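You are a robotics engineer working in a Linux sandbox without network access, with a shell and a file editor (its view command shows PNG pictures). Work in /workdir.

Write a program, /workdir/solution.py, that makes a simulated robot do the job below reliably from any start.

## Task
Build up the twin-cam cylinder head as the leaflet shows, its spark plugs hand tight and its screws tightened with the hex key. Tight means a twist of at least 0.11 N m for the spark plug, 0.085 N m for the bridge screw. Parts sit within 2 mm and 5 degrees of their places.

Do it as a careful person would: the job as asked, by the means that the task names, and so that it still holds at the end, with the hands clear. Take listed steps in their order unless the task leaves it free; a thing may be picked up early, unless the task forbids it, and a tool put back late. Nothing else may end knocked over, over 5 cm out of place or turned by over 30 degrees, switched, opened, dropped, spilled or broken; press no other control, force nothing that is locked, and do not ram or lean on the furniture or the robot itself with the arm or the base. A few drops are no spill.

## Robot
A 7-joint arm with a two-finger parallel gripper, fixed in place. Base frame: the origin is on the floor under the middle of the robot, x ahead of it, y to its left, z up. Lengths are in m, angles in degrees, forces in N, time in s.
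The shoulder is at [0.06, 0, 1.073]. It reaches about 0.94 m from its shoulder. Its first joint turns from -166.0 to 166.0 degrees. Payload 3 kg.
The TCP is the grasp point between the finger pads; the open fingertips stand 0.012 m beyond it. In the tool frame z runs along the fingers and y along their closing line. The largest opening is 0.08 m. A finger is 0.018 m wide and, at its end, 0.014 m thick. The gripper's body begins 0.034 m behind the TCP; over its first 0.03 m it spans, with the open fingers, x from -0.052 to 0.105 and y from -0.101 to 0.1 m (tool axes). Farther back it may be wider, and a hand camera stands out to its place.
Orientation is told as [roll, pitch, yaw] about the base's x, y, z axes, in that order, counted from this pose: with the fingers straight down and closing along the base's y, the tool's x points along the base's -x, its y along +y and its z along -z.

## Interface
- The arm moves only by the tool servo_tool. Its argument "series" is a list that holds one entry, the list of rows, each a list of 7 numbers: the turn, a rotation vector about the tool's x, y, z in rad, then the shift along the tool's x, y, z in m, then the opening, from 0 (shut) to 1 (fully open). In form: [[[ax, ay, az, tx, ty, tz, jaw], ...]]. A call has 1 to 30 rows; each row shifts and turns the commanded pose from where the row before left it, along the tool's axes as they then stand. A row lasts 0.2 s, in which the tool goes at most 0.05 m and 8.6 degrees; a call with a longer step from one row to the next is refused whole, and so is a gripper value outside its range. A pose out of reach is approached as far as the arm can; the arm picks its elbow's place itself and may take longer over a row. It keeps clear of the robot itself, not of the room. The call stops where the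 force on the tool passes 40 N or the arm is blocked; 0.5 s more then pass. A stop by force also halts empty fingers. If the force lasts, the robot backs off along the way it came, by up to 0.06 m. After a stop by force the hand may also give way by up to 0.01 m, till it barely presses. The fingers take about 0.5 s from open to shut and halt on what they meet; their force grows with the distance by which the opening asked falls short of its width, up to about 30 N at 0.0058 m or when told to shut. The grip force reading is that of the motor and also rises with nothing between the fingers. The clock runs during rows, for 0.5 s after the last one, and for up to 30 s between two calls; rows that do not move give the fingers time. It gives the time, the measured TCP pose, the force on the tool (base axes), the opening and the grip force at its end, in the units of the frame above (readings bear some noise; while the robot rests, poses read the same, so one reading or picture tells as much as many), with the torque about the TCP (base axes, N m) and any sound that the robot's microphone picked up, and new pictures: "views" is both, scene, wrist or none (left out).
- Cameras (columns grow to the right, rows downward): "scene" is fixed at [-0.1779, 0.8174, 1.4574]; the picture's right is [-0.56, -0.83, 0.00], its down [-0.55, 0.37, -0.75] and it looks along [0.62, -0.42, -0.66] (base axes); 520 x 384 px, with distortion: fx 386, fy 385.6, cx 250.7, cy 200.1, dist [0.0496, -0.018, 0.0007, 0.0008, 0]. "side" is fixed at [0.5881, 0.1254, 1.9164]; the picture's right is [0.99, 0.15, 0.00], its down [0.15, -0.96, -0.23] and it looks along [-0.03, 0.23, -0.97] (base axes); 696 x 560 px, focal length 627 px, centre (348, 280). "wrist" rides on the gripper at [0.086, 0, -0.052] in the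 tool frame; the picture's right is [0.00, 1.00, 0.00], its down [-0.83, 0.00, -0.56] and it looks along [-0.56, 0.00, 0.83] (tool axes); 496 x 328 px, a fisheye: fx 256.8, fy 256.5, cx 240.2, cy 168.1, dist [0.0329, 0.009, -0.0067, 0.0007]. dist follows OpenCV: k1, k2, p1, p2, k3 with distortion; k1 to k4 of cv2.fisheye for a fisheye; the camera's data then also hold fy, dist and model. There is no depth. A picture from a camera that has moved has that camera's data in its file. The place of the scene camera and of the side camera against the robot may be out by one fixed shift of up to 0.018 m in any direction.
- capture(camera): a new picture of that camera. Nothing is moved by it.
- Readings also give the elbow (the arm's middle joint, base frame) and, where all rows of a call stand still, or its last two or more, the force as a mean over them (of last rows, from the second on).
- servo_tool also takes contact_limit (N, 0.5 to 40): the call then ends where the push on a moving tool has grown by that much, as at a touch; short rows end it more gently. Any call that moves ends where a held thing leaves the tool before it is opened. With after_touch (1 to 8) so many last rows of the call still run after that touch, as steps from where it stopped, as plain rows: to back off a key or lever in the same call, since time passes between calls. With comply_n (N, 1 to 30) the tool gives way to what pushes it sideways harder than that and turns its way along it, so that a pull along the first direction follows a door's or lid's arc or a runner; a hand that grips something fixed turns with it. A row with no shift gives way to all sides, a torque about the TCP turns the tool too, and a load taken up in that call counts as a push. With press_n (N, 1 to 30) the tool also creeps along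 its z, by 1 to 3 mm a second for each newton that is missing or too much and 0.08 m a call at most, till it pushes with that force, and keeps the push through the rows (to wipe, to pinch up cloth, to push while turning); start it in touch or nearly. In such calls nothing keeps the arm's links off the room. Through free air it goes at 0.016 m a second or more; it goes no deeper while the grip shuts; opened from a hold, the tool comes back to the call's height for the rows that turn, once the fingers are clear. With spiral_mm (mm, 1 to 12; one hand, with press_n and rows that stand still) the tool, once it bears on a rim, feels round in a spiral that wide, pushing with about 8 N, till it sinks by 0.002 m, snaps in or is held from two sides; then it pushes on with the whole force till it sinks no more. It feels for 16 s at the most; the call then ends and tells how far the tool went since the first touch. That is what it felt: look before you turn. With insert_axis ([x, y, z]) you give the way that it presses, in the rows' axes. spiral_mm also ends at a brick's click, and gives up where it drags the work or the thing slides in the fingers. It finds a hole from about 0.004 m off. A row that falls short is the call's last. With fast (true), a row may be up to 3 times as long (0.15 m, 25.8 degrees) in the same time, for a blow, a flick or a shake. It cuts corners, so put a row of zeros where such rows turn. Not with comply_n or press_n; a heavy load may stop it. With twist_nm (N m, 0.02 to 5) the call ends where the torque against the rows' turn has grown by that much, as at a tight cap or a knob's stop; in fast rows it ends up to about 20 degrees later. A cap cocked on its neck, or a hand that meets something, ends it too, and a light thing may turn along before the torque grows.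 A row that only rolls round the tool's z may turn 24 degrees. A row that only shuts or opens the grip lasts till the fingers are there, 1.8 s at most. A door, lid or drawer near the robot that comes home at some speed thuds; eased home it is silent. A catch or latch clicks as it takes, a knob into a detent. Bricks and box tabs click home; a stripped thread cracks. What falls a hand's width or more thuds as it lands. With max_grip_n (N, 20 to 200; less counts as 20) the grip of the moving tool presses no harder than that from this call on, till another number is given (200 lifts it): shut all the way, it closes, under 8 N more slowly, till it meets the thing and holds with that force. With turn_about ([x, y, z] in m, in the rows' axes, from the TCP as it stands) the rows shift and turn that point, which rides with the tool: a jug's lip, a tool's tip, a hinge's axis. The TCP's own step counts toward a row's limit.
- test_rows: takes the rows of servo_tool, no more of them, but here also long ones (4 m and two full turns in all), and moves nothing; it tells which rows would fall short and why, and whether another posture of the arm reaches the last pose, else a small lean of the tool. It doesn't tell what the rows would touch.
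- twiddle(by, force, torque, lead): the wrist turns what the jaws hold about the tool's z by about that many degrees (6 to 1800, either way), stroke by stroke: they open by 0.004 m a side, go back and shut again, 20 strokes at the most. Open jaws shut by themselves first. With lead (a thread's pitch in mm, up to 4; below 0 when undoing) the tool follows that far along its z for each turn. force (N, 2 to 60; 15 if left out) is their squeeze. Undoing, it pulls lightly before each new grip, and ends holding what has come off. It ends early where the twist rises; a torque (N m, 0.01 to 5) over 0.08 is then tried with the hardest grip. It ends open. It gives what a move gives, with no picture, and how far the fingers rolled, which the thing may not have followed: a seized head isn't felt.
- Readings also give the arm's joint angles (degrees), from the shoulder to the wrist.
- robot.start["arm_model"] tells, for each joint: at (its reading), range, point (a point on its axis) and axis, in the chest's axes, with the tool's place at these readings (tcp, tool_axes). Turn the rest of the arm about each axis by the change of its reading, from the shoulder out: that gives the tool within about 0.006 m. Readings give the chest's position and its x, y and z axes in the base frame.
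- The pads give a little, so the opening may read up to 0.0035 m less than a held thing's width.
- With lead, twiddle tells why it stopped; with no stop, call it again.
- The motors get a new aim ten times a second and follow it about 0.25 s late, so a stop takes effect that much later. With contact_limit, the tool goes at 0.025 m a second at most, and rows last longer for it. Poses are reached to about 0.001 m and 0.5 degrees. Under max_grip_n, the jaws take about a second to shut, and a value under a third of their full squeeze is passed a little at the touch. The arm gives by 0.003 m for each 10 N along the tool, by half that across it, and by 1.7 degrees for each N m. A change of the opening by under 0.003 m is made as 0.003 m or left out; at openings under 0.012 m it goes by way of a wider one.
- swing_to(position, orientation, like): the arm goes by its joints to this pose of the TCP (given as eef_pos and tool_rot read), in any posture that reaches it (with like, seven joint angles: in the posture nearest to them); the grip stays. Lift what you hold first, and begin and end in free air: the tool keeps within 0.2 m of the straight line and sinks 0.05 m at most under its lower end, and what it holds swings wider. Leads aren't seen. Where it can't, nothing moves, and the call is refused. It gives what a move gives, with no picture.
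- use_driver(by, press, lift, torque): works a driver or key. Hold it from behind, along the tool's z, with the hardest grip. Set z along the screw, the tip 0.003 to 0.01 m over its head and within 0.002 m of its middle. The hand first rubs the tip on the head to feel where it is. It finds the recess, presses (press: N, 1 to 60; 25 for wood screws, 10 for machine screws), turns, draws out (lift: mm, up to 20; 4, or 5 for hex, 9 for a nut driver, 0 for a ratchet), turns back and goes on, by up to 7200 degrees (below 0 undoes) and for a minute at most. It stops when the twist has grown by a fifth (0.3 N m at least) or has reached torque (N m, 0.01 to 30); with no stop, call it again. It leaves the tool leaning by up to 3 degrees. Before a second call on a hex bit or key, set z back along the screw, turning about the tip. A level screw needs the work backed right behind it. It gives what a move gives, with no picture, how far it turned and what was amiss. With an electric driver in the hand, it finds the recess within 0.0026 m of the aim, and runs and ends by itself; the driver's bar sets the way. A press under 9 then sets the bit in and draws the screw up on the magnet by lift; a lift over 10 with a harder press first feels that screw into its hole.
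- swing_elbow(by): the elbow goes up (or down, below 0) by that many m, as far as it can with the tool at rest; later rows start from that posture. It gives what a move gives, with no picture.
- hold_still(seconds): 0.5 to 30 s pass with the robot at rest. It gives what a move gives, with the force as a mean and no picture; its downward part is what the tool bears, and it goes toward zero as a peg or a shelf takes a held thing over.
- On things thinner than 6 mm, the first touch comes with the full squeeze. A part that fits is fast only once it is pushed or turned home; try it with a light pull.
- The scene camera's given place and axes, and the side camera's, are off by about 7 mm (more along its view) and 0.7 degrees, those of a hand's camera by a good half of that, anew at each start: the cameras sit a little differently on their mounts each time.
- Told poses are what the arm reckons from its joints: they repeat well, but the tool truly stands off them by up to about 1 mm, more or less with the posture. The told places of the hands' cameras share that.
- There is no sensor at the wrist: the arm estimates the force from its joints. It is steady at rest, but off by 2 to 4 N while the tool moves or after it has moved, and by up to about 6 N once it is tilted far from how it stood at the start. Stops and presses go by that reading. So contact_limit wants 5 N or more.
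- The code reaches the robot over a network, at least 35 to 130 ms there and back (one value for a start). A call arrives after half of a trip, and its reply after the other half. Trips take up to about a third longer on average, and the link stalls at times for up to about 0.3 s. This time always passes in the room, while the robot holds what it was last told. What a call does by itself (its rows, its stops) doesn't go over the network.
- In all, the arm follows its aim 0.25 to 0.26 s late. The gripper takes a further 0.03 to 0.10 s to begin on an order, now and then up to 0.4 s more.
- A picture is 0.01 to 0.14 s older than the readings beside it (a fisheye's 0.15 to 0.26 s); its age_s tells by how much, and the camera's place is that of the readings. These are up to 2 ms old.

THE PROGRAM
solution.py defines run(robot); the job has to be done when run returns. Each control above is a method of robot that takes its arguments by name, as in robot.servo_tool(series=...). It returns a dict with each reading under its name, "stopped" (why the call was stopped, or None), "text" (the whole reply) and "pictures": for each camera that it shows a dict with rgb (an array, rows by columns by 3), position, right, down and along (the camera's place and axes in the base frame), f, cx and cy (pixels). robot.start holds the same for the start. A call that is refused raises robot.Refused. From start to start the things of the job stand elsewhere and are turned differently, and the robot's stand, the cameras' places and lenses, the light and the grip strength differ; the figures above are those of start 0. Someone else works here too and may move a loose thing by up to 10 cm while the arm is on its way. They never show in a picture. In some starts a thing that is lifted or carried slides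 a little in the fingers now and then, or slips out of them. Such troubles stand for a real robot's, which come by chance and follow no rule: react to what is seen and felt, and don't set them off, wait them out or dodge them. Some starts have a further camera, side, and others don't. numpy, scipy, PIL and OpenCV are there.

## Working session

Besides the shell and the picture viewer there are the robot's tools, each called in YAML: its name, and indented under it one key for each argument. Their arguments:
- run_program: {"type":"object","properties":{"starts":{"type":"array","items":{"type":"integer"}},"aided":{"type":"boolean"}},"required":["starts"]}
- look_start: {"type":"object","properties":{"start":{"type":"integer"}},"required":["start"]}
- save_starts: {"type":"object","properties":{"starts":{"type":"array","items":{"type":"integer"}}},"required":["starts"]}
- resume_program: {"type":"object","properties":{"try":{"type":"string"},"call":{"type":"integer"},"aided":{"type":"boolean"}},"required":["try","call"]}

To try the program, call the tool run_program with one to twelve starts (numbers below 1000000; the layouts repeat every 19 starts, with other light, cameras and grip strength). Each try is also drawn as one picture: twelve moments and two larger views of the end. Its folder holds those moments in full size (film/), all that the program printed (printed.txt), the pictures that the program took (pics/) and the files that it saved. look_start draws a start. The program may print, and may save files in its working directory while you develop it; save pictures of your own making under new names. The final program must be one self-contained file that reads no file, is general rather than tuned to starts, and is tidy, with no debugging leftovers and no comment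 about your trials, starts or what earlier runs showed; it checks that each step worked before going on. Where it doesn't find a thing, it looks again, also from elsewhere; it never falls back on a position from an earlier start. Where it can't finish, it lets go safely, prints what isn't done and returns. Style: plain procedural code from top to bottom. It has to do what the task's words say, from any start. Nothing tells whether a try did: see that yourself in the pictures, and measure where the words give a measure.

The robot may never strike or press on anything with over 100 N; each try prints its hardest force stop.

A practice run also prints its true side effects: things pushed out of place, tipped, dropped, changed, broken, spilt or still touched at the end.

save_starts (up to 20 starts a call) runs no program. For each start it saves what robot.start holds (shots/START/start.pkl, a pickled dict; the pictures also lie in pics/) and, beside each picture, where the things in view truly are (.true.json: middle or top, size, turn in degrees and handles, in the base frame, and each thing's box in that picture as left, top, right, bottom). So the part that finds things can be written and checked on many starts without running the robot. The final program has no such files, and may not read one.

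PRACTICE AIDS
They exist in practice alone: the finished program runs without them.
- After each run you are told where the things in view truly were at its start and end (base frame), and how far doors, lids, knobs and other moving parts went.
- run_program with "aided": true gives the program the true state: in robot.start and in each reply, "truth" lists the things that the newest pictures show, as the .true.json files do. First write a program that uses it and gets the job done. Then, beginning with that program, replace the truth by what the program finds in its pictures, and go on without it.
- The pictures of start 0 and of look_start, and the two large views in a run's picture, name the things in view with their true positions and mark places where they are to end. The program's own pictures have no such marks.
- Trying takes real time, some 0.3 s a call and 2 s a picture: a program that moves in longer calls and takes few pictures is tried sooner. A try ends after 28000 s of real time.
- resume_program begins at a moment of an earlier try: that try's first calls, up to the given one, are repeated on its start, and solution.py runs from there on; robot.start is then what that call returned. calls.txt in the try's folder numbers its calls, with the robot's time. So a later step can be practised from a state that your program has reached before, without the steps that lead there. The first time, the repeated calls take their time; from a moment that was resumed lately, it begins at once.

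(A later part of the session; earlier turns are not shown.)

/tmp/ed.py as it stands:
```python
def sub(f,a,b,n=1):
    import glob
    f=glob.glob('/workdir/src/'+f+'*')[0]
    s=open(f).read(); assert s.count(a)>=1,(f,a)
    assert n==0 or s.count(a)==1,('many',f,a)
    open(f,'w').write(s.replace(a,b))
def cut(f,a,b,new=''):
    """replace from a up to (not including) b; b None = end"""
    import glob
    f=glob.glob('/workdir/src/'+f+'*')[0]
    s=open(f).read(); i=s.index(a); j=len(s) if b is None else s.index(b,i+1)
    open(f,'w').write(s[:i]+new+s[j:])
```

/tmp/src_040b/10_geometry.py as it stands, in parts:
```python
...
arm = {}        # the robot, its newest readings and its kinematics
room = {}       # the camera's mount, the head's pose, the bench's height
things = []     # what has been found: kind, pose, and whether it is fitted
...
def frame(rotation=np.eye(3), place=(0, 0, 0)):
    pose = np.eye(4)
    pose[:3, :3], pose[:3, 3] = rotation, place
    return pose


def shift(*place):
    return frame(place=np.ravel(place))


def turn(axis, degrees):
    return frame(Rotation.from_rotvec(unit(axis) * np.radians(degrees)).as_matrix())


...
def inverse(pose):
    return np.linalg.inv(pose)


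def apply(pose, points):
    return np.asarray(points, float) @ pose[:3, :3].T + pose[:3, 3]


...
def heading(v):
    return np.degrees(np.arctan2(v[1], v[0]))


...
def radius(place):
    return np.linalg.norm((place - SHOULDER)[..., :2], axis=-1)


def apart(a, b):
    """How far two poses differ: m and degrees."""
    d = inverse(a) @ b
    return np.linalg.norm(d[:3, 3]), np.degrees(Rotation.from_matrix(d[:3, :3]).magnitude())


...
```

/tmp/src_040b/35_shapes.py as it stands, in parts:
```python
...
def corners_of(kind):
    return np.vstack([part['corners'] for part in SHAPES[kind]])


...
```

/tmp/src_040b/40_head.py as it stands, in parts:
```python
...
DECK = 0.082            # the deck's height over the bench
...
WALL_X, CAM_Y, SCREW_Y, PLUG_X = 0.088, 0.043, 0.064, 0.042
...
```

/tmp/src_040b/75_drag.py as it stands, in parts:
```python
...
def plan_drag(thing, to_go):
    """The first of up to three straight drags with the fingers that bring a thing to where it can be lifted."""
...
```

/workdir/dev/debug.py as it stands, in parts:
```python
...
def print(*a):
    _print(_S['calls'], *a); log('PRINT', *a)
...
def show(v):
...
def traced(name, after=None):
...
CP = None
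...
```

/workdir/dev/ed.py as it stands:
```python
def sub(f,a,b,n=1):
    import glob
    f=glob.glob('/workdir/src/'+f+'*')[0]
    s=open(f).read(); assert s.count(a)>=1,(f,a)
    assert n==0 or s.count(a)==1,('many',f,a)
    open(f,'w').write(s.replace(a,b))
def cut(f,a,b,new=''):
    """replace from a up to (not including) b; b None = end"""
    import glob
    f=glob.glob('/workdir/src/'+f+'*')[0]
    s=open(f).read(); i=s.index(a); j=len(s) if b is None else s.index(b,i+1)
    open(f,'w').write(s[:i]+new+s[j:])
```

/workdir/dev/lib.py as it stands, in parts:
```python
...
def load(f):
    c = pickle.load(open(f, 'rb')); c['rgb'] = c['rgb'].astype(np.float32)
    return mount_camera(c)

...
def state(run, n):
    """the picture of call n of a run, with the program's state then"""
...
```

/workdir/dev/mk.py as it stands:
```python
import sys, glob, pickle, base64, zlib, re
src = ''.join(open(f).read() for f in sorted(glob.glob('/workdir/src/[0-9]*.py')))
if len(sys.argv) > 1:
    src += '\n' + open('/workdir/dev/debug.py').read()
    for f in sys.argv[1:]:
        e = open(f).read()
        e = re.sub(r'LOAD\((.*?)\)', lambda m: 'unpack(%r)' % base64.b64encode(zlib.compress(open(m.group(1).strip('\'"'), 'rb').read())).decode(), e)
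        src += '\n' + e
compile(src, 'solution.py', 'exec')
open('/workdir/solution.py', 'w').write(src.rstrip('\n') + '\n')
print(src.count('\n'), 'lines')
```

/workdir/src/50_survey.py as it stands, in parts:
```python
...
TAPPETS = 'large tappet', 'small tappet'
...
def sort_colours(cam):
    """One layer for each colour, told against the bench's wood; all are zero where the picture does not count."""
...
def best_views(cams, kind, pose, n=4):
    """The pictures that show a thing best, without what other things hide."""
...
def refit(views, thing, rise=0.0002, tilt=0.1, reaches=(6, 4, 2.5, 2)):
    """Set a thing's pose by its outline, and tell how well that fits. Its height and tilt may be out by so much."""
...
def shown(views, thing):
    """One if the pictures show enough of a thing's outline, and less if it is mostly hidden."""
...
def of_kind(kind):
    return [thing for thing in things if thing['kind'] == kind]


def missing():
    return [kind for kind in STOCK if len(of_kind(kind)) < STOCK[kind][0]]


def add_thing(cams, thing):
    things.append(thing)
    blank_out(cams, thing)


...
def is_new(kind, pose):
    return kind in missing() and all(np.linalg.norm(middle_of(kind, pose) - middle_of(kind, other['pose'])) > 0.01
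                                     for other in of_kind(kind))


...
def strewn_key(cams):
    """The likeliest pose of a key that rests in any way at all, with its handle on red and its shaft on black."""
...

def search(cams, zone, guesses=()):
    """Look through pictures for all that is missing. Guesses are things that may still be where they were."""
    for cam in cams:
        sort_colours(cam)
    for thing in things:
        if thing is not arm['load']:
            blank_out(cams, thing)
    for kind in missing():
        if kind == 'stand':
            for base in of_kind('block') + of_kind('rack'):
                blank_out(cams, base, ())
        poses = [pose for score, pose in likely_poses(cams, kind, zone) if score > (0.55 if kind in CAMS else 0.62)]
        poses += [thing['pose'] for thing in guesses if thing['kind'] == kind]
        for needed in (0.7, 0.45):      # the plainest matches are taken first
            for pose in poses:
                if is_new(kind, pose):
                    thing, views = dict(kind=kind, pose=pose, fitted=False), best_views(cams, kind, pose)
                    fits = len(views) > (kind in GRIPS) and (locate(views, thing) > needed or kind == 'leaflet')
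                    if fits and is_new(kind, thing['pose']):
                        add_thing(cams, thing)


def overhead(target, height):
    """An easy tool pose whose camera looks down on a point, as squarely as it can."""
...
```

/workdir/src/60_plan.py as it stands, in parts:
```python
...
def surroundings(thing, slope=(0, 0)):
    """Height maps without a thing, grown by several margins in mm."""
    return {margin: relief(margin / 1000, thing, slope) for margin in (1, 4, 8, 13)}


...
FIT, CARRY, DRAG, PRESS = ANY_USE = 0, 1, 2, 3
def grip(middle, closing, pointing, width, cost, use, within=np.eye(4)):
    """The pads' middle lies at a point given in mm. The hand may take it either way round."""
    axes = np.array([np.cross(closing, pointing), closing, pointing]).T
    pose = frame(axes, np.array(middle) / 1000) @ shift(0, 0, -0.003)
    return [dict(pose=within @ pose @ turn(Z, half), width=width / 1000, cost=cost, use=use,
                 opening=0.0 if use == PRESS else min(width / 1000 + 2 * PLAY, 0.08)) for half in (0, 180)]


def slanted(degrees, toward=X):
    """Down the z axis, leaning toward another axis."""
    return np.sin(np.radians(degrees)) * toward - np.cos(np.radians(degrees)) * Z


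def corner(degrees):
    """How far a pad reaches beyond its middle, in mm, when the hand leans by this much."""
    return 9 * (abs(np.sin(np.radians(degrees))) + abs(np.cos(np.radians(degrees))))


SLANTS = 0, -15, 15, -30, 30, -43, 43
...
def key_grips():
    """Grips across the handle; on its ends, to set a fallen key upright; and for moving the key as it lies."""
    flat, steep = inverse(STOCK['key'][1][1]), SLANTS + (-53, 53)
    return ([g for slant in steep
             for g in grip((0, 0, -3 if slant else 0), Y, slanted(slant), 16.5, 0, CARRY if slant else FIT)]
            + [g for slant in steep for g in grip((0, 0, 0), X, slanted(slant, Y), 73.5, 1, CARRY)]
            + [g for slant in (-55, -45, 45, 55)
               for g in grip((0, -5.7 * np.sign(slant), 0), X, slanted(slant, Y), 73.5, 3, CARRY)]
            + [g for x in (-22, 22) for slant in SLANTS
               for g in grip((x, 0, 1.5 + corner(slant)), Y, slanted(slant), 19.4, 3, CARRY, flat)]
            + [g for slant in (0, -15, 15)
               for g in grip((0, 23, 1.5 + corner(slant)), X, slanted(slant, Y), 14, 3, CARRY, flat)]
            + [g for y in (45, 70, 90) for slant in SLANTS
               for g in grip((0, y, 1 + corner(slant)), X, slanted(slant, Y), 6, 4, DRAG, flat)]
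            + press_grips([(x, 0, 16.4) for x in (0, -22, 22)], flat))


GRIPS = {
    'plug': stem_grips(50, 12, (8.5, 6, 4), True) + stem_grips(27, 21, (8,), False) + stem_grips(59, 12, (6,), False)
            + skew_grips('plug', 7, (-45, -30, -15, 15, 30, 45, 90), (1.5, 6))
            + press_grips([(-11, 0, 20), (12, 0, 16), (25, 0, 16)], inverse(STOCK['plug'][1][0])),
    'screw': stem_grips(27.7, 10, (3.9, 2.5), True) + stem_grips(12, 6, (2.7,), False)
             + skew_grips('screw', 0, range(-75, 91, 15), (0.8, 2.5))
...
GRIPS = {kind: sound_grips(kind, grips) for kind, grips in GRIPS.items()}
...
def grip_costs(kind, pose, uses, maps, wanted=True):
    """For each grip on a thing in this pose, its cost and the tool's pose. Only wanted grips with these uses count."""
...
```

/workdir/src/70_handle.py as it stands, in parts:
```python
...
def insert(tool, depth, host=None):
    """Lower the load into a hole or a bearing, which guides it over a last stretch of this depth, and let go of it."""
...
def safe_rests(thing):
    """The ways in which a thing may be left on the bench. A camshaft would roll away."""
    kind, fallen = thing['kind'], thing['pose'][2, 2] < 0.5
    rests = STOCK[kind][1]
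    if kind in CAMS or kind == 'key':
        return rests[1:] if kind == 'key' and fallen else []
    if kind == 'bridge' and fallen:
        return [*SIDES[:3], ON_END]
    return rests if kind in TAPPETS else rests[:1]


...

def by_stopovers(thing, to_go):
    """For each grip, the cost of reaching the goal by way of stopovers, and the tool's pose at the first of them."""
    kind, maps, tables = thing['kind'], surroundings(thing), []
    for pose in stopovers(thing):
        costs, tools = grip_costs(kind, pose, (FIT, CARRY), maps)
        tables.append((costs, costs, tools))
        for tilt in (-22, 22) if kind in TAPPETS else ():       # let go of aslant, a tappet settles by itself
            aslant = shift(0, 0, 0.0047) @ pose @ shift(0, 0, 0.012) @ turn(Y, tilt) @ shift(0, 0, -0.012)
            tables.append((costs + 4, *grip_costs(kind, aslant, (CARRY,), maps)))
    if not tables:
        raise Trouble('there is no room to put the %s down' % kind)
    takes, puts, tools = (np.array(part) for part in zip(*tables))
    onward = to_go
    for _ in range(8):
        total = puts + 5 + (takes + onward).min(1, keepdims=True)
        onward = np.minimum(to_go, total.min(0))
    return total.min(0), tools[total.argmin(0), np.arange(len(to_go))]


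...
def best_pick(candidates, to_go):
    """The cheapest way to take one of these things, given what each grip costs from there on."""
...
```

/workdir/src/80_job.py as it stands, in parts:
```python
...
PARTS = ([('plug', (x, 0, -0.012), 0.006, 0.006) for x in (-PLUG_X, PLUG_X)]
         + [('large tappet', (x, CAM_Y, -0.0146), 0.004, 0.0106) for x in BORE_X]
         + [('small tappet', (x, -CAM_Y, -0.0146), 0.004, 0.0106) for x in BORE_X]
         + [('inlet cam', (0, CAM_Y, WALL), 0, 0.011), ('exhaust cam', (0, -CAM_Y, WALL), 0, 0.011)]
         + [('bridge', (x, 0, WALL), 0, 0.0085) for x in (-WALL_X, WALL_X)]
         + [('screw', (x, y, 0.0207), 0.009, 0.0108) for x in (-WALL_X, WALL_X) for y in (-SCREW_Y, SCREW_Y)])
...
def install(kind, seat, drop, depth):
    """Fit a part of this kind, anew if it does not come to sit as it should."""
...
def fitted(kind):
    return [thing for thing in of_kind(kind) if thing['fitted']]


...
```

```bash
cd /workdir; python3 - <<'E'
import sys; sys.path.insert(0,'dev')
from ed import *
sub('50','''                    if fits and is_new(kind, thing['pose']):
                        add_thing(cams, thing)
''','''                    if fits and is_new(kind, thing['pose']):
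                        add_thing(cams, thing)
    if 'key' in missing():
        find_strewn_key([dict(cam) for cam in cams])
''')
sub('50','''def search(cams, zone, guesses=()):''','''def find_strewn_key(cams):
    for cam in cams:
        sort_colours(cam)
    key = dict(kind='key', pose=strewn_key(cams), fitted=False)
    views = [] if key['pose'] is None else best_views(cams, 'key', key['pose'])
    if len(views) > 1 and refit(views, key, 0.004, 8) * shown(views, key) > 0.6:
        things.append(key)


def search(cams, zone, guesses=()):''')
sub('70',"kind, fallen = thing['kind'], thing['pose'][2, 2] < 0.5","kind, fallen = thing['kind'], thing['pose'][2, 2] < 0.9")
E
cat > dev/t311.py <<'E'
from lib import *
import time
import types
def trial(pose=None):
    key=of_kind('key')[0]
    to_go,ends=grip_costs('key',room['head']@shift(0,-SCREW_Y,0.18),(FIT,),surroundings(None))
    via,stops=by_stopovers(key,to_go)
    p=best_pick([key],np.minimum(via,to_go))
    return p,via,stops
for run,ns in [('040_start219/',[530,532,534]),('040_start220/',[608,610,613,615]),('028_start2/',[509,511,513]),('038_start208/',[776,778,780]),('029_start34/',[777,779,781,801])]:
    try: cams=[state(run,n) for n in ns]
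    except Exception as e: print(run,e); continue
    things[:]=[t for t in things if t['kind']!='key']; arm['load']=None
    find_strewn_key(cams)
    if not of_kind('key'): print(run,'none'); continue
    h=inverse(room['head'])@of_kind('key')[0]['pose']; print(run,(h[:3,3]*1000).round(1),h[:3,0].round(2),h[:3,2].round(2))
    if 'spread' not in room: continue
    p,via,stops=trial()
    print('   cost',p['cost'],p.get('number'), 'thing' in p and ((inverse(room['head'])@p['tool'])[:3,2].round(2), GRIPS['key'][p['number']]['width'],(inverse(room['head'])@stops[p['number']]@inverse(GRIPS['key'][p['number']]['pose']))[:3,2:].T.round(3)))
if len(sys.argv)>1:
    cams=[state('040_start220/',615)]; things[:]=[t for t in things if t['kind']!='key']; arm['load']=None
    key=dict(kind='key',pose=np.eye(4),fitted=False); things.append(key)
    key['pose']=room['head']@shift(-0.3,-0.05,0)@turn(X,90)
    to_go,ends=grip_costs('key',room['head']@shift(0,-SCREW_Y,0.18),(FIT,),surroundings(None))
    via,stops=by_stopovers(key,to_go); print(len(via),'grips; finite',np.isfinite(via).sum())
    maps=surroundings(key); out=[]
    for R in Rotation.random(150,random_state=1):
        P=frame(R.as_matrix(),apply(room['head'],(-0.28,-0.12,0))); P[2,3]+=room['bench']-apply(P,corners_of('key'))[:,2].min()
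        c=(grip_costs('key',P,(FIT,CARRY),maps)[0]+np.minimum(via,to_go)).min(); out.append((*P[2,:3],c))
    out=np.array(out); print('finite',np.isfinite(out[:,3]).mean(), np.percentile(out[np.isfinite(out[:,3]),3],[10,50,90])); print(np.abs(out[~np.isfinite(out[:,3]),:2]).round(2).T, out[~np.isfinite(out[:,3]),2].round(2))
E
cd dev; export OMP_NUM_THREADS=1 OPENBLAS_NUM_THREADS=1; time python3 t311.py 1
```

```text
040_start219/ [ -60.8 -169.5  -43.3] [ 0.    0.36 -0.93] [0.01 0.93 0.36]
   cost 7.044482557704631 6 (array([-0.01, -0.43, -0.9 ]), 0.0165, array([[-0.001,  0.   ,  1.   ],
       [ 0.18 , -0.145,  0.029]]))
040_start220/ [ 86.  201.3 -71.6] [ 1.   -0.05  0.  ] [ 0.  0. -1.]
   cost inf None False
028_start2/ [177.3 124.8 -73.8] [-1. -0. -0.] [-0.    1.   -0.01]
   cost inf None False
038_start208/ [349.   11.1 -73.1] [ 1.    0.08 -0.  ] [-0.08  1.   -0.  ]
   cost 25.115915152234493 58 (array([ 0.  , -0.05, -1.  ]), 0.014, array([[-0.999,  0.   ,  0.052],
       [-0.225, -0.125, -0.074]]))
029_start34/ none
580 grips; finite 60
finite 0.8666666666666667 [ 2.23839358 25.25897232 28.56156095]
[[0.88 0.57 0.22 0.6  0.02 0.29 0.36 0.33 0.61 0.76 0.7  0.45 0.77 0.44 0.5  0.57 0.76 0.57 0.16 0.47]
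 [0.24 0.44 0.28 0.13 0.18 0.28 0.01 0.07 0.22 0.15 0.13 0.38 0.26 0.3  0.35 0.22 0.25 0.48 0.25 0.24]] [-0.4  -0.69 -0.93 -0.79 -0.98 -0.91 -0.93 -0.94 -0.76 -0.63 -0.7  -0.81 -0.58 -0.85 -0.79 -0.79 -0.61 -0.66 -0.95 -0.85]
real	0m21.284s
user	0m20.868s
sys	0m0.383s
```

```bash
cd /workdir; python3 - <<'E'
import sys; sys.path.insert(0,'dev')
from ed import *
sub('60','''               for g in grip((0, -5.7 * np.sign(slant), 0), X, slanted(slant, Y), 73.5, 3, CARRY)]
''','''               for g in grip((0, -5.7 * np.sign(slant), 0), X, slanted(slant, Y), 73.5, 3, CARRY)]
            + [g for slant in (-135, -125, -90, 90, 125, 135)
               for g in grip((0, -5.7 * np.sign(slant), -4.5), X, slanted(slant, Y), 73.5, 5, CARRY)]
            + [g for x in (-22, 22) for slant in (0, 45, 90, 125, 135)
               for g in grip((x, 0, -4.5), Y, slanted(-slant * np.sign(x)), 16.5, 5, CARRY)]
            + [g for z in (-45, -75) for slant in (-135, -90, 90, 135)
               for g in grip((0, 0, z), X, slanted(slant, Y), 6, 9, CARRY)]
''')
E
cd dev; export OMP_NUM_THREADS=1 OPENBLAS_NUM_THREADS=1; time python3 t311.py 1
```

```text
040_start219/ [ -60.8 -169.5  -43.3] [ 0.    0.36 -0.93] [0.01 0.93 0.36]
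   cost 7.044482557704631 6 (array([-0.01, -0.43, -0.9 ]), 0.0165, array([[-0.001,  0.   ,  1.   ],
       [ 0.18 , -0.145,  0.029]]))
040_start220/ [ 86.  201.3 -71.6] [ 1.   -0.05  0.  ] [ 0.  0. -1.]
   cost inf None False
028_start2/ [177.3 124.8 -73.8] [-1. -0. -0.] [-0.    1.   -0.01]
   cost 29.46815037356641 31 (array([ 0.  , -0.01, -1.  ]), 0.0735, array([[ 0.865,  0.499,  0.052],
       [-0.375, -0.105, -0.074]]))
038_start208/ [349.   11.1 -73.1] [ 1.    0.08 -0.  ] [-0.08  1.   -0.  ]
   cost 25.115915152234493 96 (array([ 0.  , -0.05, -1.  ]), 0.014, array([[-0.999,  0.   ,  0.052],
       [-0.225, -0.125, -0.074]]))
029_start34/ none
618 grips; finite 72
finite 0.8666666666666667 [ 2.23839358 25.25897232 28.56156095]
[[0.88 0.57 0.22 0.6  0.02 0.29 0.36 0.33 0.61 0.76 0.7  0.45 0.77 0.44 0.5  0.57 0.76 0.57 0.16 0.47]
 [0.24 0.44 0.28 0.13 0.18 0.28 0.01 0.07 0.22 0.15 0.13 0.38 0.26 0.3  0.35 0.22 0.25 0.48 0.25 0.24]] [-0.4  -0.69 -0.93 -0.79 -0.98 -0.91 -0.93 -0.94 -0.76 -0.63 -0.7  -0.81 -0.58 -0.85 -0.79 -0.79 -0.61 -0.66 -0.95 -0.85]
real	0m24.228s
user	0m23.574s
sys	0m0.394s
```

```bash
cd /workdir/dev; cat > t312.py <<'E'
from lib import *
cams=[state('040_start220/',n) for n in [608,610,613,615]]; things[:]=[t for t in things if t['kind']!='key']; arm['load']=None
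find_strewn_key(cams); key=of_kind('key')[0]
to_go,ends=grip_costs('key',room['head']@shift(0,-SCREW_Y,0.18),(FIT,),surroundings(None))
via,stops=by_stopovers(key,to_go); maps=surroundings(key)
c,_=grip_costs('key',key['pose'],ANY_USE,maps)
P=room['head']@shift(-0.28,-0.12,-DECK+0.0098)@turn(X,180)
c2,_=grip_costs('key',P,ANY_USE,maps)
for i,g in enumerate(GRIPS['key']):
    if g['use']<=CARRY and g['cost']>=5 or np.isfinite(c[i]) and g['use']!=PRESS: print(i,(g['pose'][:3,3]*1000).round(0),g['pose'][:3,2].round(2),g['pose'][:3,0].round(1),g['width'],'via %.1f here %.1f free %.1f'%(via[i],c[i],c2[i]))
print(radius(key['pose'][:3,3]), (inverse(room['head'])@of_kind('leaflet')[0]['pose'])[:3,3], room['spread'].min(0),room['spread'].max(0), DECK)
E
python3 t312.py
```

```text
30 [ 0.  8. -6.] [ 0.   -0.82  0.57] [0.  0.6 0.8] 0.0735 via 25.3 here inf free inf
31 [ 0.  9. -4.] [ 0. -1. -0.] [ 0.  0. -1.] 0.0735 via 24.1 here inf free inf
32 [ 0.  9. -4.] [ 0. -1. -0.] [ 0. -0.  1.] 0.0735 via 24.1 here inf free inf
33 [ 0. -9. -4.] [ 0.  1. -0.] [0. 0. 1.] 0.0735 via 24.1 here inf free inf
34 [ 0. -9. -4.] [ 0.  1. -0.] [ 0. -0. -1.] 0.0735 via 24.1 here inf free inf
35 [ 0. -8. -6.] [0.   0.82 0.57] [ 0.  -0.6  0.8] 0.0735 via 25.3 here inf free inf
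36 [-22.   0.  -1.] [ 0.  0. -1.] [-1.  0.  0.] 0.0165 via 10.0 here inf free inf
37 [-22.   0.  -1.] [ 0.  0. -1.] [1. 0. 0.] 0.0165 via 10.0 here inf free inf
38 [-24.   0.  -2.] [ 0.71  0.   -0.71] [-0.7  0.  -0.7] 0.0165 via 11.7 here inf free inf
39 [-25.   0.  -4.] [ 1.  0. -0.] [-0.  0. -1.] 0.0165 via inf here inf free inf
40 [-25.   0.  -4.] [ 1.  0. -0.] [0. 0. 1.] 0.0165 via inf here inf free inf
41 [-24.   0.  -6.] [0.82 0.   0.57] [ 0.6  0.  -0.8] 0.0165 via inf here inf free inf
42 [-24.   0.  -6.] [0.82 0.   0.57] [-0.6  0.   0.8] 0.0165 via inf here inf free inf
43 [-24.   0.  -7.] [0.71 0.   0.71] [-0.7  0.   0.7] 0.0165 via inf here inf free inf
44 [22.  0. -1.] [ 0.  0. -1.] [-1.  0.  0.] 0.0165 via 10.0 here inf free inf
45 [22.  0. -1.] [ 0.  0. -1.] [1. 0. 0.] 0.0165 via 10.0 here inf free inf
46 [24.  0. -2.] [-0.71  0.   -0.71] [ 0.7  0.  -0.7] 0.0165 via 11.7 here inf free inf
47 [25.  0. -4.] [-1.  0. -0.] [-0.  0.  1.] 0.0165 via inf here inf free inf
48 [25.  0. -4.] [-1.  0. -0.] [ 0.  0. -1.] 0.0165 via inf here inf free inf
49 [24.  0. -6.] [-0.82  0.    0.57] [0.6 0.  0.8] 0.0165 via inf here inf free inf
50 [24.  0. -6.] [-0.82  0.    0.57] [-0.6  0.  -0.8] 0.0165 via inf here inf free inf
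51 [24.  0. -7.] [-0.71  0.    0.71] [0.7 0.  0.7] 0.0165 via inf here inf free inf
52 [  0.   2. -47.] [ 0.   -0.71  0.71] [ 0.  -0.7 -0.7] 0.006 via inf here inf free 10.7
53 [  0.   2. -47.] [ 0.   -0.71  0.71] [0.  0.7 0.7] 0.006 via inf here inf free 10.7
54 [  0.   3. -45.] [ 0. -1. -0.] [ 0.  0. -1.] 0.006 via inf here inf free inf
55 [  0.   3. -45.] [ 0. -1. -0.] [ 0. -0.  1.] 0.006 via inf here inf free inf
56 [  0.  -3. -45.] [ 0.  1. -0.] [0. 0. 1.] 0.006 via inf here inf free inf
57 [  0.  -3. -45.] [ 0.  1. -0.] [ 0. -0. -1.] 0.006 via inf here inf free inf
58 [  0.  -2. -47.] [0.   0.71 0.71] [ 0.  -0.7  0.7] 0.006 via inf here inf free 10.7
59 [  0.  -2. -47.] [0.   0.71 0.71] [ 0.   0.7 -0.7] 0.006 via inf here inf free 10.7
60 [  0.   2. -77.] [ 0.   -0.71  0.71] [ 0.  -0.7 -0.7] 0.006 via inf here inf free 10.7
61 [  0.   2. -77.] [ 0.   -0.71  0.71] [0.  0.7 0.7] 0.006 via inf here inf free 10.7
62 [  0.   3. -75.] [ 0. -1. -0.] [ 0.  0. -1.] 0.006 via inf here inf free inf
63 [  0.   3. -75.] [ 0. -1. -0.] [ 0. -0.  1.] 0.006 via inf here inf free inf
64 [  0.  -3. -75.] [ 0.  1. -0.] [0. 0. 1.] 0.006 via inf here inf free inf
65 [  0.  -3. -75.] [ 0.  1. -0.] [ 0. -0. -1.] 0.006 via inf here inf free inf
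66 [  0.  -2. -77.] [0.   0.71 0.71] [ 0.  -0.7  0.7] 0.006 via inf here inf free 10.7
67 [  0.  -2. -77.] [0.   0.71 0.71] [ 0.   0.7 -0.7] 0.006 via inf here inf free 10.7
0.8314029285963027 [-0.04627162  0.22536764 -0.08186039] [-0.47812715 -0.22756403] [0.45568706 0.30937246] 0.082
```

```bash
cd /workdir; python3 - <<'E'
import sys; sys.path.insert(0,'dev')
from ed import *
cut('60','''            + [g for slant in (-135, -125, -90, 90, 125, 135)''','''            + [g for x in (-22, 22) for slant in SLANTS''','')
sub('60','''            + [g for y in (45, 70, 90) for slant in SLANTS''','''            + grip((0, 0, 1.5 + corner(0)), X, -Z, 73.5, 5, CARRY, flat)
            + [g for y in (26, 40) for g in grip((0, y, 1.5 + corner(43)), X, slanted(-43, Y), 14, y / 5, CARRY, flat)]
            + [g for yaw in range(0, 360, 30) for g in grip((0, 0, -75), X, slanted(135, Y), 6, 4, DRAG, turn(Z, yaw))]
            + [g for y in (45, 70, 90) for slant in SLANTS''')
E
sed -n '/^def key_grips/,/^GRIPS/p' src/60_plan.py; cd dev; export OMP_NUM_THREADS=1 OPENBLAS_NUM_THREADS=1; cat >> t312.py <<'E'
import time; t=time.time()
p=plan_drag(key,np.minimum(via,to_go)-to_go.min()); print(p['cost'],'step' in p and (room['head'][:3,:3].T@p['step'][:3,3], (inverse(room['head'])@p['tool'])[:3,2]),time.time()-t)
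E
python3 t312.py; python3 t311.py 1
```

```text
def key_grips():
    """Grips across the handle; on its ends, to set a fallen key upright; and for moving the key as it lies."""
    flat, steep = inverse(STOCK['key'][1][1]), SLANTS + (-53, 53)
    return ([g for slant in steep
             for g in grip((0, 0, -3 if slant else 0), Y, slanted(slant), 16.5, 0, CARRY if slant else FIT)]
            + [g for slant in steep for g in grip((0, 0, 0), X, slanted(slant, Y), 73.5, 1, CARRY)]
            + [g for slant in (-55, -45, 45, 55)
               for g in grip((0, -5.7 * np.sign(slant), 0), X, slanted(slant, Y), 73.5, 3, CARRY)]
            + [g for x in (-22, 22) for slant in SLANTS
               for g in grip((x, 0, 1.5 + corner(slant)), Y, slanted(slant), 19.4, 3, CARRY, flat)]
            + [g for slant in (0, -15, 15)
               for g in grip((0, 23, 1.5 + corner(slant)), X, slanted(slant, Y), 14, 3, CARRY, flat)]
            + grip((0, 0, 1.5 + corner(0)), X, -Z, 73.5, 5, CARRY, flat)
            + [g for y in (26, 40) for g in grip((0, y, 1.5 + corner(43)), X, slanted(-43, Y), 14, y / 5, CARRY, flat)]
            + [g for yaw in range(0, 360, 30) for g in grip((0, 0, -75), X, slanted(135, Y), 6, 4, DRAG, turn(Z, yaw))]
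            + [g for y in (45, 70, 90) for slant in SLANTS
               for g in grip((0, y, 1 + corner(slant)), X, slanted(slant, Y), 6, 4, DRAG, flat)]
            + press_grips([(x, 0, 16.4) for x in (0, -22, 22)], flat))


GRIPS = {
64 [0. 5. 0.] [ 0.   -1.   -0.05] [ 0.   0.1 -1. ] 0.0735 via 24.1 here inf free inf
65 [0. 5. 0.] [ 0.   -1.   -0.05] [ 0.  -0.1  1. ] 0.0735 via 24.1 here inf free inf
66 [  0.  10. -28.] [ 0.   -0.77  0.64] [ 0.  -0.6 -0.8] 0.014 via inf here inf free 7.2
67 [  0.  10. -28.] [ 0.   -0.77  0.64] [0.  0.6 0.8] 0.014 via 26.0 here inf free inf
68 [  0.  10. -42.] [ 0.   -0.77  0.64] [ 0.  -0.6 -0.8] 0.014 via inf here inf free 10.0
69 [  0.  10. -42.] [ 0.   -0.77  0.64] [0.  0.6 0.8] 0.014 via 28.9 here inf free inf
80 [  1.   2. -77.] [-0.35 -0.61  0.71] [0.4 0.6 0.7] 0.006 via inf here 6.0 free 5.7
92 [ -1.  -2. -77.] [0.35 0.61 0.71] [-0.4 -0.6  0.7] 0.006 via inf here 6.0 free 5.7
0.8314029285963027 [-0.04627162  0.22536764 -0.08186039] [-0.47812715 -0.22756403] [0.45568706 0.30937246] 0.082
70.58306730337617 (array([ 0.01997281, -0.00104261,  0.        ]), array([-0.31811496,  0.63152274, -0.70709398])) 0.5747389793395996
040_start219/ [ -60.8 -169.5  -43.3] [ 0.    0.36 -0.93] [0.01 0.93 0.36]
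   cost 7.044482557704631 6 (array([-0.01, -0.43, -0.9 ]), 0.0165, array([[-0.001,  0.   ,  1.   ],
       [ 0.18 , -0.145,  0.029]]))
040_start220/ [ 86.  201.3 -71.6] [ 1.   -0.05  0.  ] [ 0.  0. -1.]
   cost inf None False
028_start2/ [177.3 124.8 -73.8] [-1. -0. -0.] [-0.    1.   -0.01]
   cost inf None False
038_start208/ [349.   11.1 -73.1] [ 1.    0.08 -0.  ] [-0.08  1.   -0.  ]
   cost 25.115915152234493 58 (array([ 0.  , -0.05, -1.  ]), 0.014, array([[-0.999,  0.   ,  0.052],
       [-0.225, -0.125, -0.074]]))
029_start34/ none
610 grips; finite 64
finite 0.9333333333333333 [ 2.25903791 25.54476493 29.91439145]
[[0.88 0.02 0.36 0.33 0.61 0.76 0.7  0.77 0.5  0.76]
 [0.24 0.18 0.01 0.07 0.22 0.15 0.13 0.26 0.35 0.25]] [-0.4  -0.98 -0.93 -0.94 -0.76 -0.63 -0.7  -0.58 -0.79 -0.61]
```

```bash
cd /workdir; python3 - <<'E'
import sys; sys.path.insert(0,'dev')
from ed import *
sub('60','''            + grip((0, 0, 1.5 + corner(0)), X, -Z, 73.5, 5, CARRY, flat)
''','')
sub('60','''"""Grips across the handle; on its ends, to set a fallen key upright; and for moving the key as it lies."""''','''"""Grips across the handle; on its ends, to set a fallen key upright; and for moving the key as it has fallen."""''')
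sub('70','''        for tilt in (-22, 22) if kind in TAPPETS else ():       # let go of aslant, a tappet settles by itself
            aslant = shift(0, 0, 0.0047) @ pose @ shift(0, 0, 0.012) @ turn(Y, tilt) @ shift(0, 0, -0.012)
            tables.append((costs + 4, *grip_costs(kind, aslant, (CARRY,), maps)))
''','''        tables += [(costs + 4, *grip_costs(kind, aslant, (CARRY,), maps)) for aslant in leanings(kind, pose)]
''')
sub('70','''def by_stopovers(thing, to_go):''','''def leanings(kind, pose):
    """Poses in which a thing may be let go of aslant, since it settles into this one by itself."""
    if kind in TAPPETS:
        return [shift(0, 0, 0.0047) @ pose @ shift(0.012 * Z) @ turn(Y, tilt) @ shift(-0.012 * Z) for tilt in (-22, 22)]
    return [shift(0, 0, 0.0025) @ pose @ turn(X, 30)] if kind == 'key' and pose[2, 2] < 0.5 else []


def by_stopovers(thing, to_go):''')
E
awk 'length>120' src/*; cd dev; export OMP_NUM_THREADS=1 OPENBLAS_NUM_THREADS=1; python3 t312.py; python3 t311.py 1; ls ../runs/040_start220/cp_* ../runs/040_start219/cp_* ../runs/040_start215/cp_* ../runs/040_start217/cp_* ../runs/040_start222/cp_* | sed 's/.*040_//' | tr '\n' ' '
```

```text
64 [  0.  10. -28.] [ 0.   -0.77  0.64] [ 0.  -0.6 -0.8] 0.014 via 28.4 here inf free 7.2
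65 [  0.  10. -28.] [ 0.   -0.77  0.64] [0.  0.6 0.8] 0.014 via 26.0 here inf free inf
66 [  0.  10. -42.] [ 0.   -0.77  0.64] [ 0.  -0.6 -0.8] 0.014 via 31.2 here inf free 10.0
67 [  0.  10. -42.] [ 0.   -0.77  0.64] [0.  0.6 0.8] 0.014 via 28.9 here inf free inf
78 [  1.   2. -77.] [-0.35 -0.61  0.71] [0.4 0.6 0.7] 0.006 via inf here 6.0 free 5.7
90 [ -1.  -2. -77.] [0.35 0.61 0.71] [-0.4 -0.6  0.7] 0.006 via inf here 6.0 free 5.7
0.8314029285963027 [-0.04627162  0.22536764 -0.08186039] [-0.47812715 -0.22756403] [0.45568706 0.30937246] 0.082
68.81032955511532 (array([ 0.01997281, -0.00104261,  0.        ]), array([-0.31811496,  0.63152274, -0.70709398])) 0.5227270126342773
040_start219/ [ -60.8 -169.5  -43.3] [ 0.    0.36 -0.93] [0.01 0.93 0.36]
   cost 7.044482557704631 6 (array([-0.01, -0.43, -0.9 ]), 0.0165, array([[-0.001,  0.   ,  1.   ],
       [ 0.18 , -0.145,  0.029]]))
040_start220/ [ 86.  201.3 -71.6] [ 1.   -0.05  0.  ] [ 0.  0. -1.]
   cost inf None False
028_start2/ [177.3 124.8 -73.8] [-1. -0. -0.] [-0.    1.   -0.01]
   cost inf None False
038_start208/ [349.   11.1 -73.1] [ 1.    0.08 -0.  ] [-0.08  1.   -0.  ]
   cost 25.115915152234493 58 (array([ 0.  , -0.05, -1.  ]), 0.014, array([[-0.999,  0.   ,  0.052],
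       [-0.225, -0.125, -0.074]]))
029_start34/ none
608 grips; finite 64
finite 0.9533333333333334 [ 2.25995685 25.5743136  31.00177868]
[[0.88 0.36 0.76 0.7  0.77 0.5  0.76]
 [0.24 0.01 0.15 0.13 0.26 0.35 0.25]] [-0.4  -0.93 -0.63 -0.7  -0.58 -0.79 -0.61]
start215/cp_0.pkl start215/cp_1004.pkl start215/cp_1014.pkl start215/cp_1039.pkl start215/cp_107.pkl start215/cp_121.pkl start215/cp_122.pkl start215/cp_130.pkl start215/cp_164.pkl start215/cp_165.pkl start215/cp_17.pkl start215/cp_173.pkl start215/cp_188.pkl start215/cp_194.pkl start215/cp_212.pkl start215/cp_219.pkl start215/cp_237.pkl start215/cp_243.pkl start215/cp_261.pkl start215/cp_267.pkl start215/cp_281.pkl start215/cp_287.pkl start215/cp_303.pkl start215/cp_311.pkl start215/cp_325.pkl start215/cp_331.pkl start215/cp_348.pkl start215/cp_354.pkl start215/cp_438.pkl start215/cp_465.pkl start215/cp_485.pkl start215/cp_493.pkl start215/cp_509.pkl start215/cp_516.pkl start215/cp_529.pkl start215/cp_536.pkl start215/cp_559.pkl start215/cp_56.pkl start215/cp_560.pkl start215/cp_653.pkl start215/cp_660.pkl start215/cp_880.pkl start215/cp_881.pkl start215/cp_978.pkl start217/cp_0.pkl start217/cp_100.pkl start217/cp_162.pkl start217/cp_163.pkl start217/cp_17.pkl start217/cp_171.pkl start217/cp_187.pkl start217/cp_194.pkl start217/cp_209.pkl start217/cp_215.pkl start217/cp_231.pkl start217/cp_238.pkl start217/cp_255.pkl start217/cp_262.pkl start217/cp_278.pkl start217/cp_284.pkl start217/cp_301.pkl start217/cp_308.pkl start217/cp_322.pkl start217/cp_329.pkl start217/cp_410.pkl start217/cp_417.pkl start217/cp_53.pkl start217/cp_690.pkl start217/cp_91.pkl start217/cp_92.pkl start219/cp_0.pkl start219/cp_103.pkl start219/cp_1037.pkl start219/cp_1045.pkl start219/cp_1055.pkl start219/cp_117.pkl start219/cp_123.pkl start219/cp_140.pkl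 start219/cp_147.pkl start219/cp_17.pkl start219/cp_190.pkl start219/cp_197.pkl start219/cp_214.pkl start219/cp_221.pkl start219/cp_251.pkl start219/cp_257.pkl start219/cp_281.pkl start219/cp_289.pkl start219/cp_305.pkl start219/cp_311.pkl start219/cp_51.pkl start219/cp_627.pkl start219/cp_633.pkl start219/cp_655.pkl start219/cp_663.pkl start219/cp_679.pkl start219/cp_68.pkl start219/cp_688.pkl start219/cp_69.pkl start219/cp_701.pkl start219/cp_708.pkl start219/cp_739.pkl start219/cp_745.pkl start219/cp_760.pkl start219/cp_761.pkl start219/cp_77.pkl start219/cp_777.pkl start219/cp_778.pkl start219/cp_812.pkl start219/cp_813.pkl start219/cp_863.pkl start219/cp_864.pkl start219/cp_94.pkl start219/cp_949.pkl start219/cp_95.pkl start220/cp_0.pkl start220/cp_108.pkl start220/cp_140.pkl start220/cp_141.pkl start220/cp_149.pkl start220/cp_165.pkl start220/cp_17.pkl start220/cp_171.pkl start220/cp_187.pkl start220/cp_194.pkl start220/cp_210.pkl start220/cp_216.pkl start220/cp_232.pkl start220/cp_238.pkl start220/cp_259.pkl start220/cp_265.pkl start220/cp_284.pkl start220/cp_292.pkl start220/cp_309.pkl start220/cp_315.pkl start220/cp_331.pkl start220/cp_337.pkl start220/cp_350.pkl start220/cp_358.pkl start220/cp_371.pkl start220/cp_379.pkl start220/cp_410.pkl start220/cp_417.pkl start220/cp_447.pkl start220/cp_453.pkl start220/cp_469.pkl start220/cp_476.pkl start220/cp_496.pkl start220/cp_497.pkl start220/cp_534.pkl start220/cp_535.pkl start220/cp_55.pkl start220/cp_569.pkl start220/cp_570.pkl start220/cp_586.pkl start220/cp_598.pkl start220/cp_704.pkl start220/cp_794.pkl start220/cp_802.pkl start220/cp_812.pkl start220/cp_92.pkl start220/cp_93.pkl start222/cp_0.pkl start222/cp_106.pkl start222/cp_126.pkl start222/cp_132.pkl start222/cp_150.pkl start222/cp_156.pkl start222/cp_17.pkl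 start222/cp_173.pkl start222/cp_180.pkl start222/cp_195.pkl start222/cp_202.pkl start222/cp_218.pkl start222/cp_224.pkl start222/cp_249.pkl start222/cp_256.pkl start222/cp_272.pkl start222/cp_278.pkl start222/cp_296.pkl start222/cp_302.pkl start222/cp_318.pkl start222/cp_326.pkl start222/cp_339.pkl start222/cp_366.pkl start222/cp_382.pkl start222/cp_389.pkl start222/cp_405.pkl start222/cp_411.pkl start222/cp_426.pkl start222/cp_433.pkl start222/cp_525.pkl start222/cp_53.pkl start222/cp_532.pkl start222/cp_594.pkl start222/cp_595.pkl start222/cp_72.pkl start222/cp_73.pkl start222/cp_743.pkl start222/cp_744.pkl start222/cp_81.pkl start222/cp_839.pkl start222/cp_864.pkl start222/cp_874.pkl start222/cp_902.pkl start222/cp_97.pkl start222/cp_98.pkl 
```

```bash
cd /workdir; W=170 dev/lg 040_start215 560 620 'refit\|forget\|best_pick\|look_round\|recover' | head -40; W=170 dev/lg 040_start222 532 620 'refit\|forget\|best_pick\|look_round\|recover' | head -40; head -3 runs/040_start215/calls.txt; grep -n "^59[0-9]" runs/040_start215/calls.txt | cut -c1-120
```

```text
 560 1561 sits -> True 
 560 1561 install screw <-88.0 64.0 20.7|0 0 1> 0.009 0.0108
 566 1579 second_look -> False 
 566 1579 approach screw<101.3 -196.2 -79.5|-0.36 0.93 0.10> <91.3 -170.6 -65.9|0.09 -0.23 -0.97> 0.017 
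 571 1604 lower -> -0.0002034 <92.3 -170.2 -66.1|0.09 -0.23 -0.97> off [-0. 0. -0.2]
 572 1605 grasp -> None grip(use 1 w 10) n6 open 9.0
 575 1614 lower -> -0.0008259 <-328.8 -134.0 -66.2|-0.12 -0.21 -0.97> off [ 0.5 0.3 -0.8]
 577 1616 find_again screw<-342.6 -157.8 -79.7|0.50 0.86 0.11>
 584 1639 FOUND screw<-344.6 -157.7 -79.5|0.47 0.87 0.10> 
 584 1639 search -> None missing ['screw']
 592 1664 FOUND screw<-100.3 112.5 -79.3|-0.58 -0.81 0.10> 
 592 1664 approach screw<-344.6 -157.7 -79.5|0.47 0.87 0.10> <-330.9 -132.6 -65.3|-0.30 -0.55 -0.78> 0.017 
 598 1686 lower -> 0.0008049 <-330.6 -132.8 -64.5|-0.31 -0.54 -0.78> off [-0.6 0.6 0.8]
 599 1688 grasp -> None grip(use 0 w 10) n2 open 8.5
 600 1688 insert <-77.7 67.7 59.5|-0.66 -0.24 -0.71> 0.0108
 602 1695 gauge -> 0 cam602 held-nominal [-0.8 0. 0.5]
 607 1702 lower -> 0.01071 <-76.5 68.3 70.0|-0.67 -0.24 -0.71> off [ 0.4 0. 10.7]
 608 1711 * servo_tool <-71.9 68.8 61.9|-0.67 -0.24 -0.70> the tool went since the first touch: [0.0032, -0.0033, -0.0077] | heard: thud | stopped in row 8: the held thin
 608 1711 PRINT Trying again: the screw has slipped out of the fingers
 609 1713 find_again screw<-83.2 64.7 -97.3|0 0 1>
 615 1730 FOUND screw<-143.5 126.5 -79.5|-0.99 -0.08 0.10> 
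 615 1730 search -> None missing ['screw']
 532 1569 second_look -> True 
 532 1569 install screw <-88.0 64.0 20.7|0 0 1> 0.009 0.0108
 538 1585 second_look -> False 
 538 1585 approach screw<-1.9 87.3 -79.3|-0.38 0.92 0.10> <-12.1 114.4 -66.2|0.03 -0.59 -0.81> 0.02 
 543 1612 lower -> -0.0001236 <-11.3 114.4 -66.3|0.05 -0.59 -0.81> off [ 0.4 -0.3 -0.1]
 544 1613 grasp -> None grip(use 1 w 13) n368 open 8.6
 547 1621 lower -> 7.589e-05 <-293.3 120.9 -65.6|0.55 -0.20 -0.81> off [-0. -0.3 0.1]
 549 1623 find_again screw<-264.4 119.9 -78.7|-0.99 0 0.11>
 555 1641 FOUND screw<-263.3 111.1 -79.4|-0.94 0.33 0.10> 
 555 1641 search -> None missing ['screw']
 563 1666 FOUND screw<-298.6 116.8 -79.3|0.99 0.03 0.10> 
 563 1666 approach screw<-263.3 111.1 -79.4|-0.94 0.33 0.10> <-287.3 119.6 -66.1|-0.41 0.15 -0.90> 0.017 
 568 1695 lower -> -0.0001558 <-287.4 119.5 -66.3|-0.41 0.15 -0.90> off [ 0.3 -0.4 -0.2]
 569 1696 grasp -> None grip(use 1 w 10) n10 open 8.6
 572 1704 lower -> -0.0003911 <-394.4 -173.7 -66.0|-0.22 -0.38 -0.90> off [ 0.5 -0.4 -0.4]
 574 1707 find_again screw<-382.0 -152.1 -79.4|-0.49 -0.86 0.11>
 580 1725 FOUND screw<-381.7 -150.7 -79.4|-0.50 -0.86 0.10> 
 580 1725 approach screw<-381.7 -150.7 -79.4|-0.50 -0.86 0.10> <-396.1 -175.4 -65.3|0.32 0.54 -0.78> 0.017 
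 585 1736 lower -> 0.0005107 <-396.6 -175.8 -64.8|0.32 0.54 -0.78> off [-0.3 0.2 0.5]
 586 1737 grasp -> None grip(use 0 w 10) n2 open 8.6
 587 1738 insert <-82.5 73.5 59.5|-0.35 -0.61 -0.71> 0.0108
 589 1745 gauge -> 0 cam589 held-nominal [-0.1 0. 0.7]
 592 1750 lower -> 0.0001837 <-81.8 74.5 60.1|-0.35 -0.61 -0.71> off [0.6 0.1 0.2]
 595 1754 sits -> True 
 595 1754 install screw <88.0 -64.0 20.7|0 0 1> 0.009 0.0108
 595 1754 approach screw<-298.6 116.8 -79.3|0.99 0.03 0.10> <-270.4 117.5 -65.2|-0.48 -0.01 -0.87> 0.017 
 598 1765 find_again screw<-298.6 116.8 -79.3|0.99 0.03 0.10>
 605 1786 search -> None missing ['screw']
 613 1803 search -> None missing ['screw']
 613 1803 approach -> False 
 613 1803 plan_drag -> {cost=inf} 
 613 1803 rake screw ..
 613 1803 plan_stroke -> {gain=0.2551 thing=screw<-15.6 121.5 -81.5|0.37 -0.91 0.19> tools=[<-17.0 101.3 22.3|0 0 -1> <15.9 120.3 22.3|0 0 -1>] step=<-70.2 -543.1 -821.5|
 613 1803 approach key<393.7 -24.4 30.2|-0.01 0.01 1> <393.7 -24.4 33.2|0.01 -0.01 -1> 0.0235 
 619 1846 lower -> 0.0003826 <393.5 -24.6 33.7|0 0 -1> off [ 0.3 -0.3 0.4]
 620 1847 grasp -> None grip(use 0 w 16) n0 open 16.8
1 3.2 s servo_tool
2 4.2 s servo_tool
3 8.4 s servo_tool
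590:590 1660.6 s servo_tool
591:591 1663.1 s servo_tool
592:592 1664.0 s servo_tool
593:593 1677.1 s servo_tool
594:594 1679.5 s servo_tool
595:595 1680.5 s servo_tool
596:596 1682.1 s servo_tool
597:597 1682.8 s servo_tool
598:598 1686.2 s servo_tool
599:599 1687.5 s servo_tool
```

```bash
cd /workdir; python3 - <<'E'
import pickle
for st,n in ((220,615),(219,542),(215,602)):
    _,(a,r,t),_=pickle.load(open('runs/040_start%d/c%04d.pkl'%(st,n),'rb'))
    pickle.dump((a,r,t,n),open('/tmp/cp%d.pkl'%st,'wb')); print(st,a['load'] and a['load']['kind'],[(x['kind'],x['fitted']) for x in t if x['kind'] in('screw','key')])
E
cat > dev/r.py <<'E'
CPS = {220: LOAD('/tmp/cp220.pkl'), 219: LOAD('/tmp/cp219.pkl'), 215: LOAD('/tmp/cp215.pkl')}
traced('feel_for_hole'); traced('find_strewn_key', lambda c: str([show(k) for k in of_kind('key')]))
_run2 = run
def run(robot):
    global CP, build, check_camshafts, feel_for_hole
    which = min(CPS, key=lambda n: np.abs(CPS[n][0]['joints'] - robot.start['joint angles']).sum()); CP = CPS[which]
    check_camshafts = lambda: None
    if which == 219: build = lambda: None
    if which == 215:
        errs = [(0, 0, 0), (0.004, 0, 0), (-0.003, 0.0015, 0)]; _f = feel_for_hole
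        def feel_for_hole(goal, depth):
            _f(shift(apply(turn(Z, heading(goal[:3, 2])), errs.pop(0) if errs else (0, 0, 0))) @ goal, depth)
        def build():
            for kind, spot, drop, depth in PARTS:
                seat = room['head'] @ shift(spot)
                if not any(apart(thing['pose'], seat)[0] < 0.005 for thing in fitted(kind)):
                    install(kind, seat, drop, depth)
    _run2(robot)
E
python3 dev/mk.py dev/r.py
```

```text
220 None [('screw', True), ('screw', True), ('screw', True), ('screw', True)]
219 None [('screw', False), ('screw', False), ('screw', False), ('screw', False)]
215 screw [('key', False), ('screw', False), ('screw', True), ('screw', False), ('screw', False)]
2577 lines
```

resume_program:
  try: "040_start220"
  call: 615

```text
start 220: the program ran to its end; ended at 3008 s after 203 calls; force stops 0; side effects: none; picture: runs/041_start220/film.png
truly, at the start (base frame, m): large tappet middle [0.372, 0.333, 0.752], turned -62.0 degrees; large tappet middle [0.12, 0.493, 0.752], turned 177.0 degrees; large tappet middle [0.127, 0.662, 0.752], turned -102.0 degrees; large tappet middle [0.281, 0.471, 0.752], turned -101.0 degrees; small tappet middle [0.18, 0.517, 0.752], turned -17.0 degrees; small tappet middle [0.5, 0.606, 0.752], turned -177.0 degrees; small tappet middle [0.228, 0.439, 0.752], turned 95.0 degrees; small tappet middle [0.396, 0.257, 0.752], turned 3.0 degrees; inlet camshaft middle [0.302, 0.561, 0.776], turned -51.0 degrees; exhaust camshaft middle [0.368, 0.607, 0.776], turned -51.0 degrees; bearing bridge middle [0.713, 0.324, 0.749], turned -19.0 degrees; bearing bridge middle [0.812, 0.265, 0.749], turned 110.0 degrees; spark plug middle [0.448,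 0.202, 0.75], turned -81.0 degrees; spark plug middle [0.513, 0.243, 0.75], turned -118.0 degrees; bridge screw middle [0.426, 0.3, 0.744], turned -89.0 degrees; bridge screw middle [0.792, 0.006, 0.744], turned -178.0 degrees
truly, at the end (base frame, m): large tappet middle [0.585, 0.409, 0.819], turned -107.0 degrees; large tappet middle [0.526, 0.469, 0.819], turned -108.0 degrees; large tappet middle [0.55, 0.444, 0.819], turned -17.0 degrees; large tappet middle [0.61, 0.384, 0.819], turned -165.0 degrees; small tappet middle [0.549, 0.324, 0.819], turned -83.0 degrees; small tappet middle [0.524, 0.348, 0.819], turned -22.0 degrees; small tappet middle [0.489, 0.383, 0.819], turned -92.0 degrees; small tappet middle [0.465, 0.408, 0.819], turned -130.0 degrees; inlet camshaft middle [0.558, 0.436, 0.844], turned -45.0 degrees; exhaust camshaft middle [0.502, 0.371, 0.844], turned -45.0 degrees; bearing bridge middle [0.6, 0.333, 0.853], turned -45.0 degrees; bearing bridge middle [0.475, 0.458, 0.853], turned -44.0 degrees; spark plug middle [0.508, 0.426, 0.848], turned -71.0 degrees; spark plug middle [0.567, 0.366, 0.848], turned -142.0 degrees; bridge screw middle [0.645, 0.379, 0.853], turned -122.0 degrees; bridge screw middle [0.52, 0.503, 0.853], turned -25.0 degrees
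693 Trying again: the key has slipped out of the fingers
818 end t=3008 cpu=53
```

resume_program:
  try: "040_start215"
  call: 602

```text
start 215: the program ran to its end; ended at 3007 s after 485 calls; force stops 0; side effects: none; picture: runs/042_start215/film.png
truly, at the start (base frame, m): large tappet middle [-0.003, 0.774, 0.752], turned 58.0 degrees; large tappet middle [0.0, 0.614, 0.752], turned -48.0 degrees; large tappet middle [0.116, 0.53, 0.752], turned -3.0 degrees; large tappet middle [0.289, 0.369, 0.752], turned 97.0 degrees; small tappet middle [0.17, 0.468, 0.752], turned 35.0 degrees; small tappet middle [0.009, 0.519, 0.752], turned -141.0 degrees; small tappet middle [0.063, 0.727, 0.752], turned 97.0 degrees; small tappet middle [0.096, 0.469, 0.752], turned -155.0 degrees; inlet camshaft middle [0.527, 0.562, 0.759], turned 138.0 degrees; exhaust camshaft middle [0.327, 0.736, 0.758], turned -48.0 degrees; bearing bridge middle [0.543, 0.304, 0.749], turned 59.0 degrees; bearing bridge middle [0.479, 0.268, 0.749], turned -137.0 degrees; spark plug middle [0.45, 0.093, 0.75], turned -143.0 degrees; spark plug middle [0.675, 0.094, 0.75], turned -111.0 degrees; bridge screw middle [0.387, 0.354, 0.752], turned -36.0 degrees; bridge screw middle [0.647, 0.437, 0.744], turned 22.0 degrees
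truly, at the end (base frame, m): large tappet middle [0.444, 0.48, 0.819], turned -87.0 degrees; large tappet middle [0.384, 0.54, 0.819], turned -144.0 degrees; large tappet middle [0.409, 0.514, 0.819], turned -108.0 degrees; large tappet middle [0.469, 0.455, 0.819], turned -148.0 degrees; small tappet middle [0.408, 0.395, 0.819], turned -130.0 degrees; small tappet middle [0.348, 0.454, 0.819], turned 107.0 degrees; small tappet middle [0.323, 0.479, 0.819], turned -149.0 degrees; small tappet middle [0.383, 0.419, 0.819], turned -57.0 degrees; inlet camshaft middle [0.416, 0.507, 0.844], turned -45.0 degrees; exhaust camshaft middle [0.359, 0.442, 0.844], turned -45.0 degrees; bearing bridge middle [0.334, 0.529, 0.854], turned 135.0 degrees; bearing bridge middle [0.458, 0.405, 0.854], turned -45.0 degrees; spark plug middle [0.366, 0.497, 0.848], turned -51.0 degrees; spark plug middle [0.426, 0.437, 0.848], turned -53.0 degrees; bridge screw middle [0.413, 0.359, 0.859], turned 153.0 degrees; bridge screw middle [0.503, 0.45, 0.859], turned 8.0 degrees
693 Trying again: the screw lies where neither the hand nor the key gets at it
723 Trying again: the screw lies where neither the hand nor the key gets at it
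1087 Not done: screw, 0 not fitted and 4 not known to be tight
1087 end t=3007 cpu=467
```

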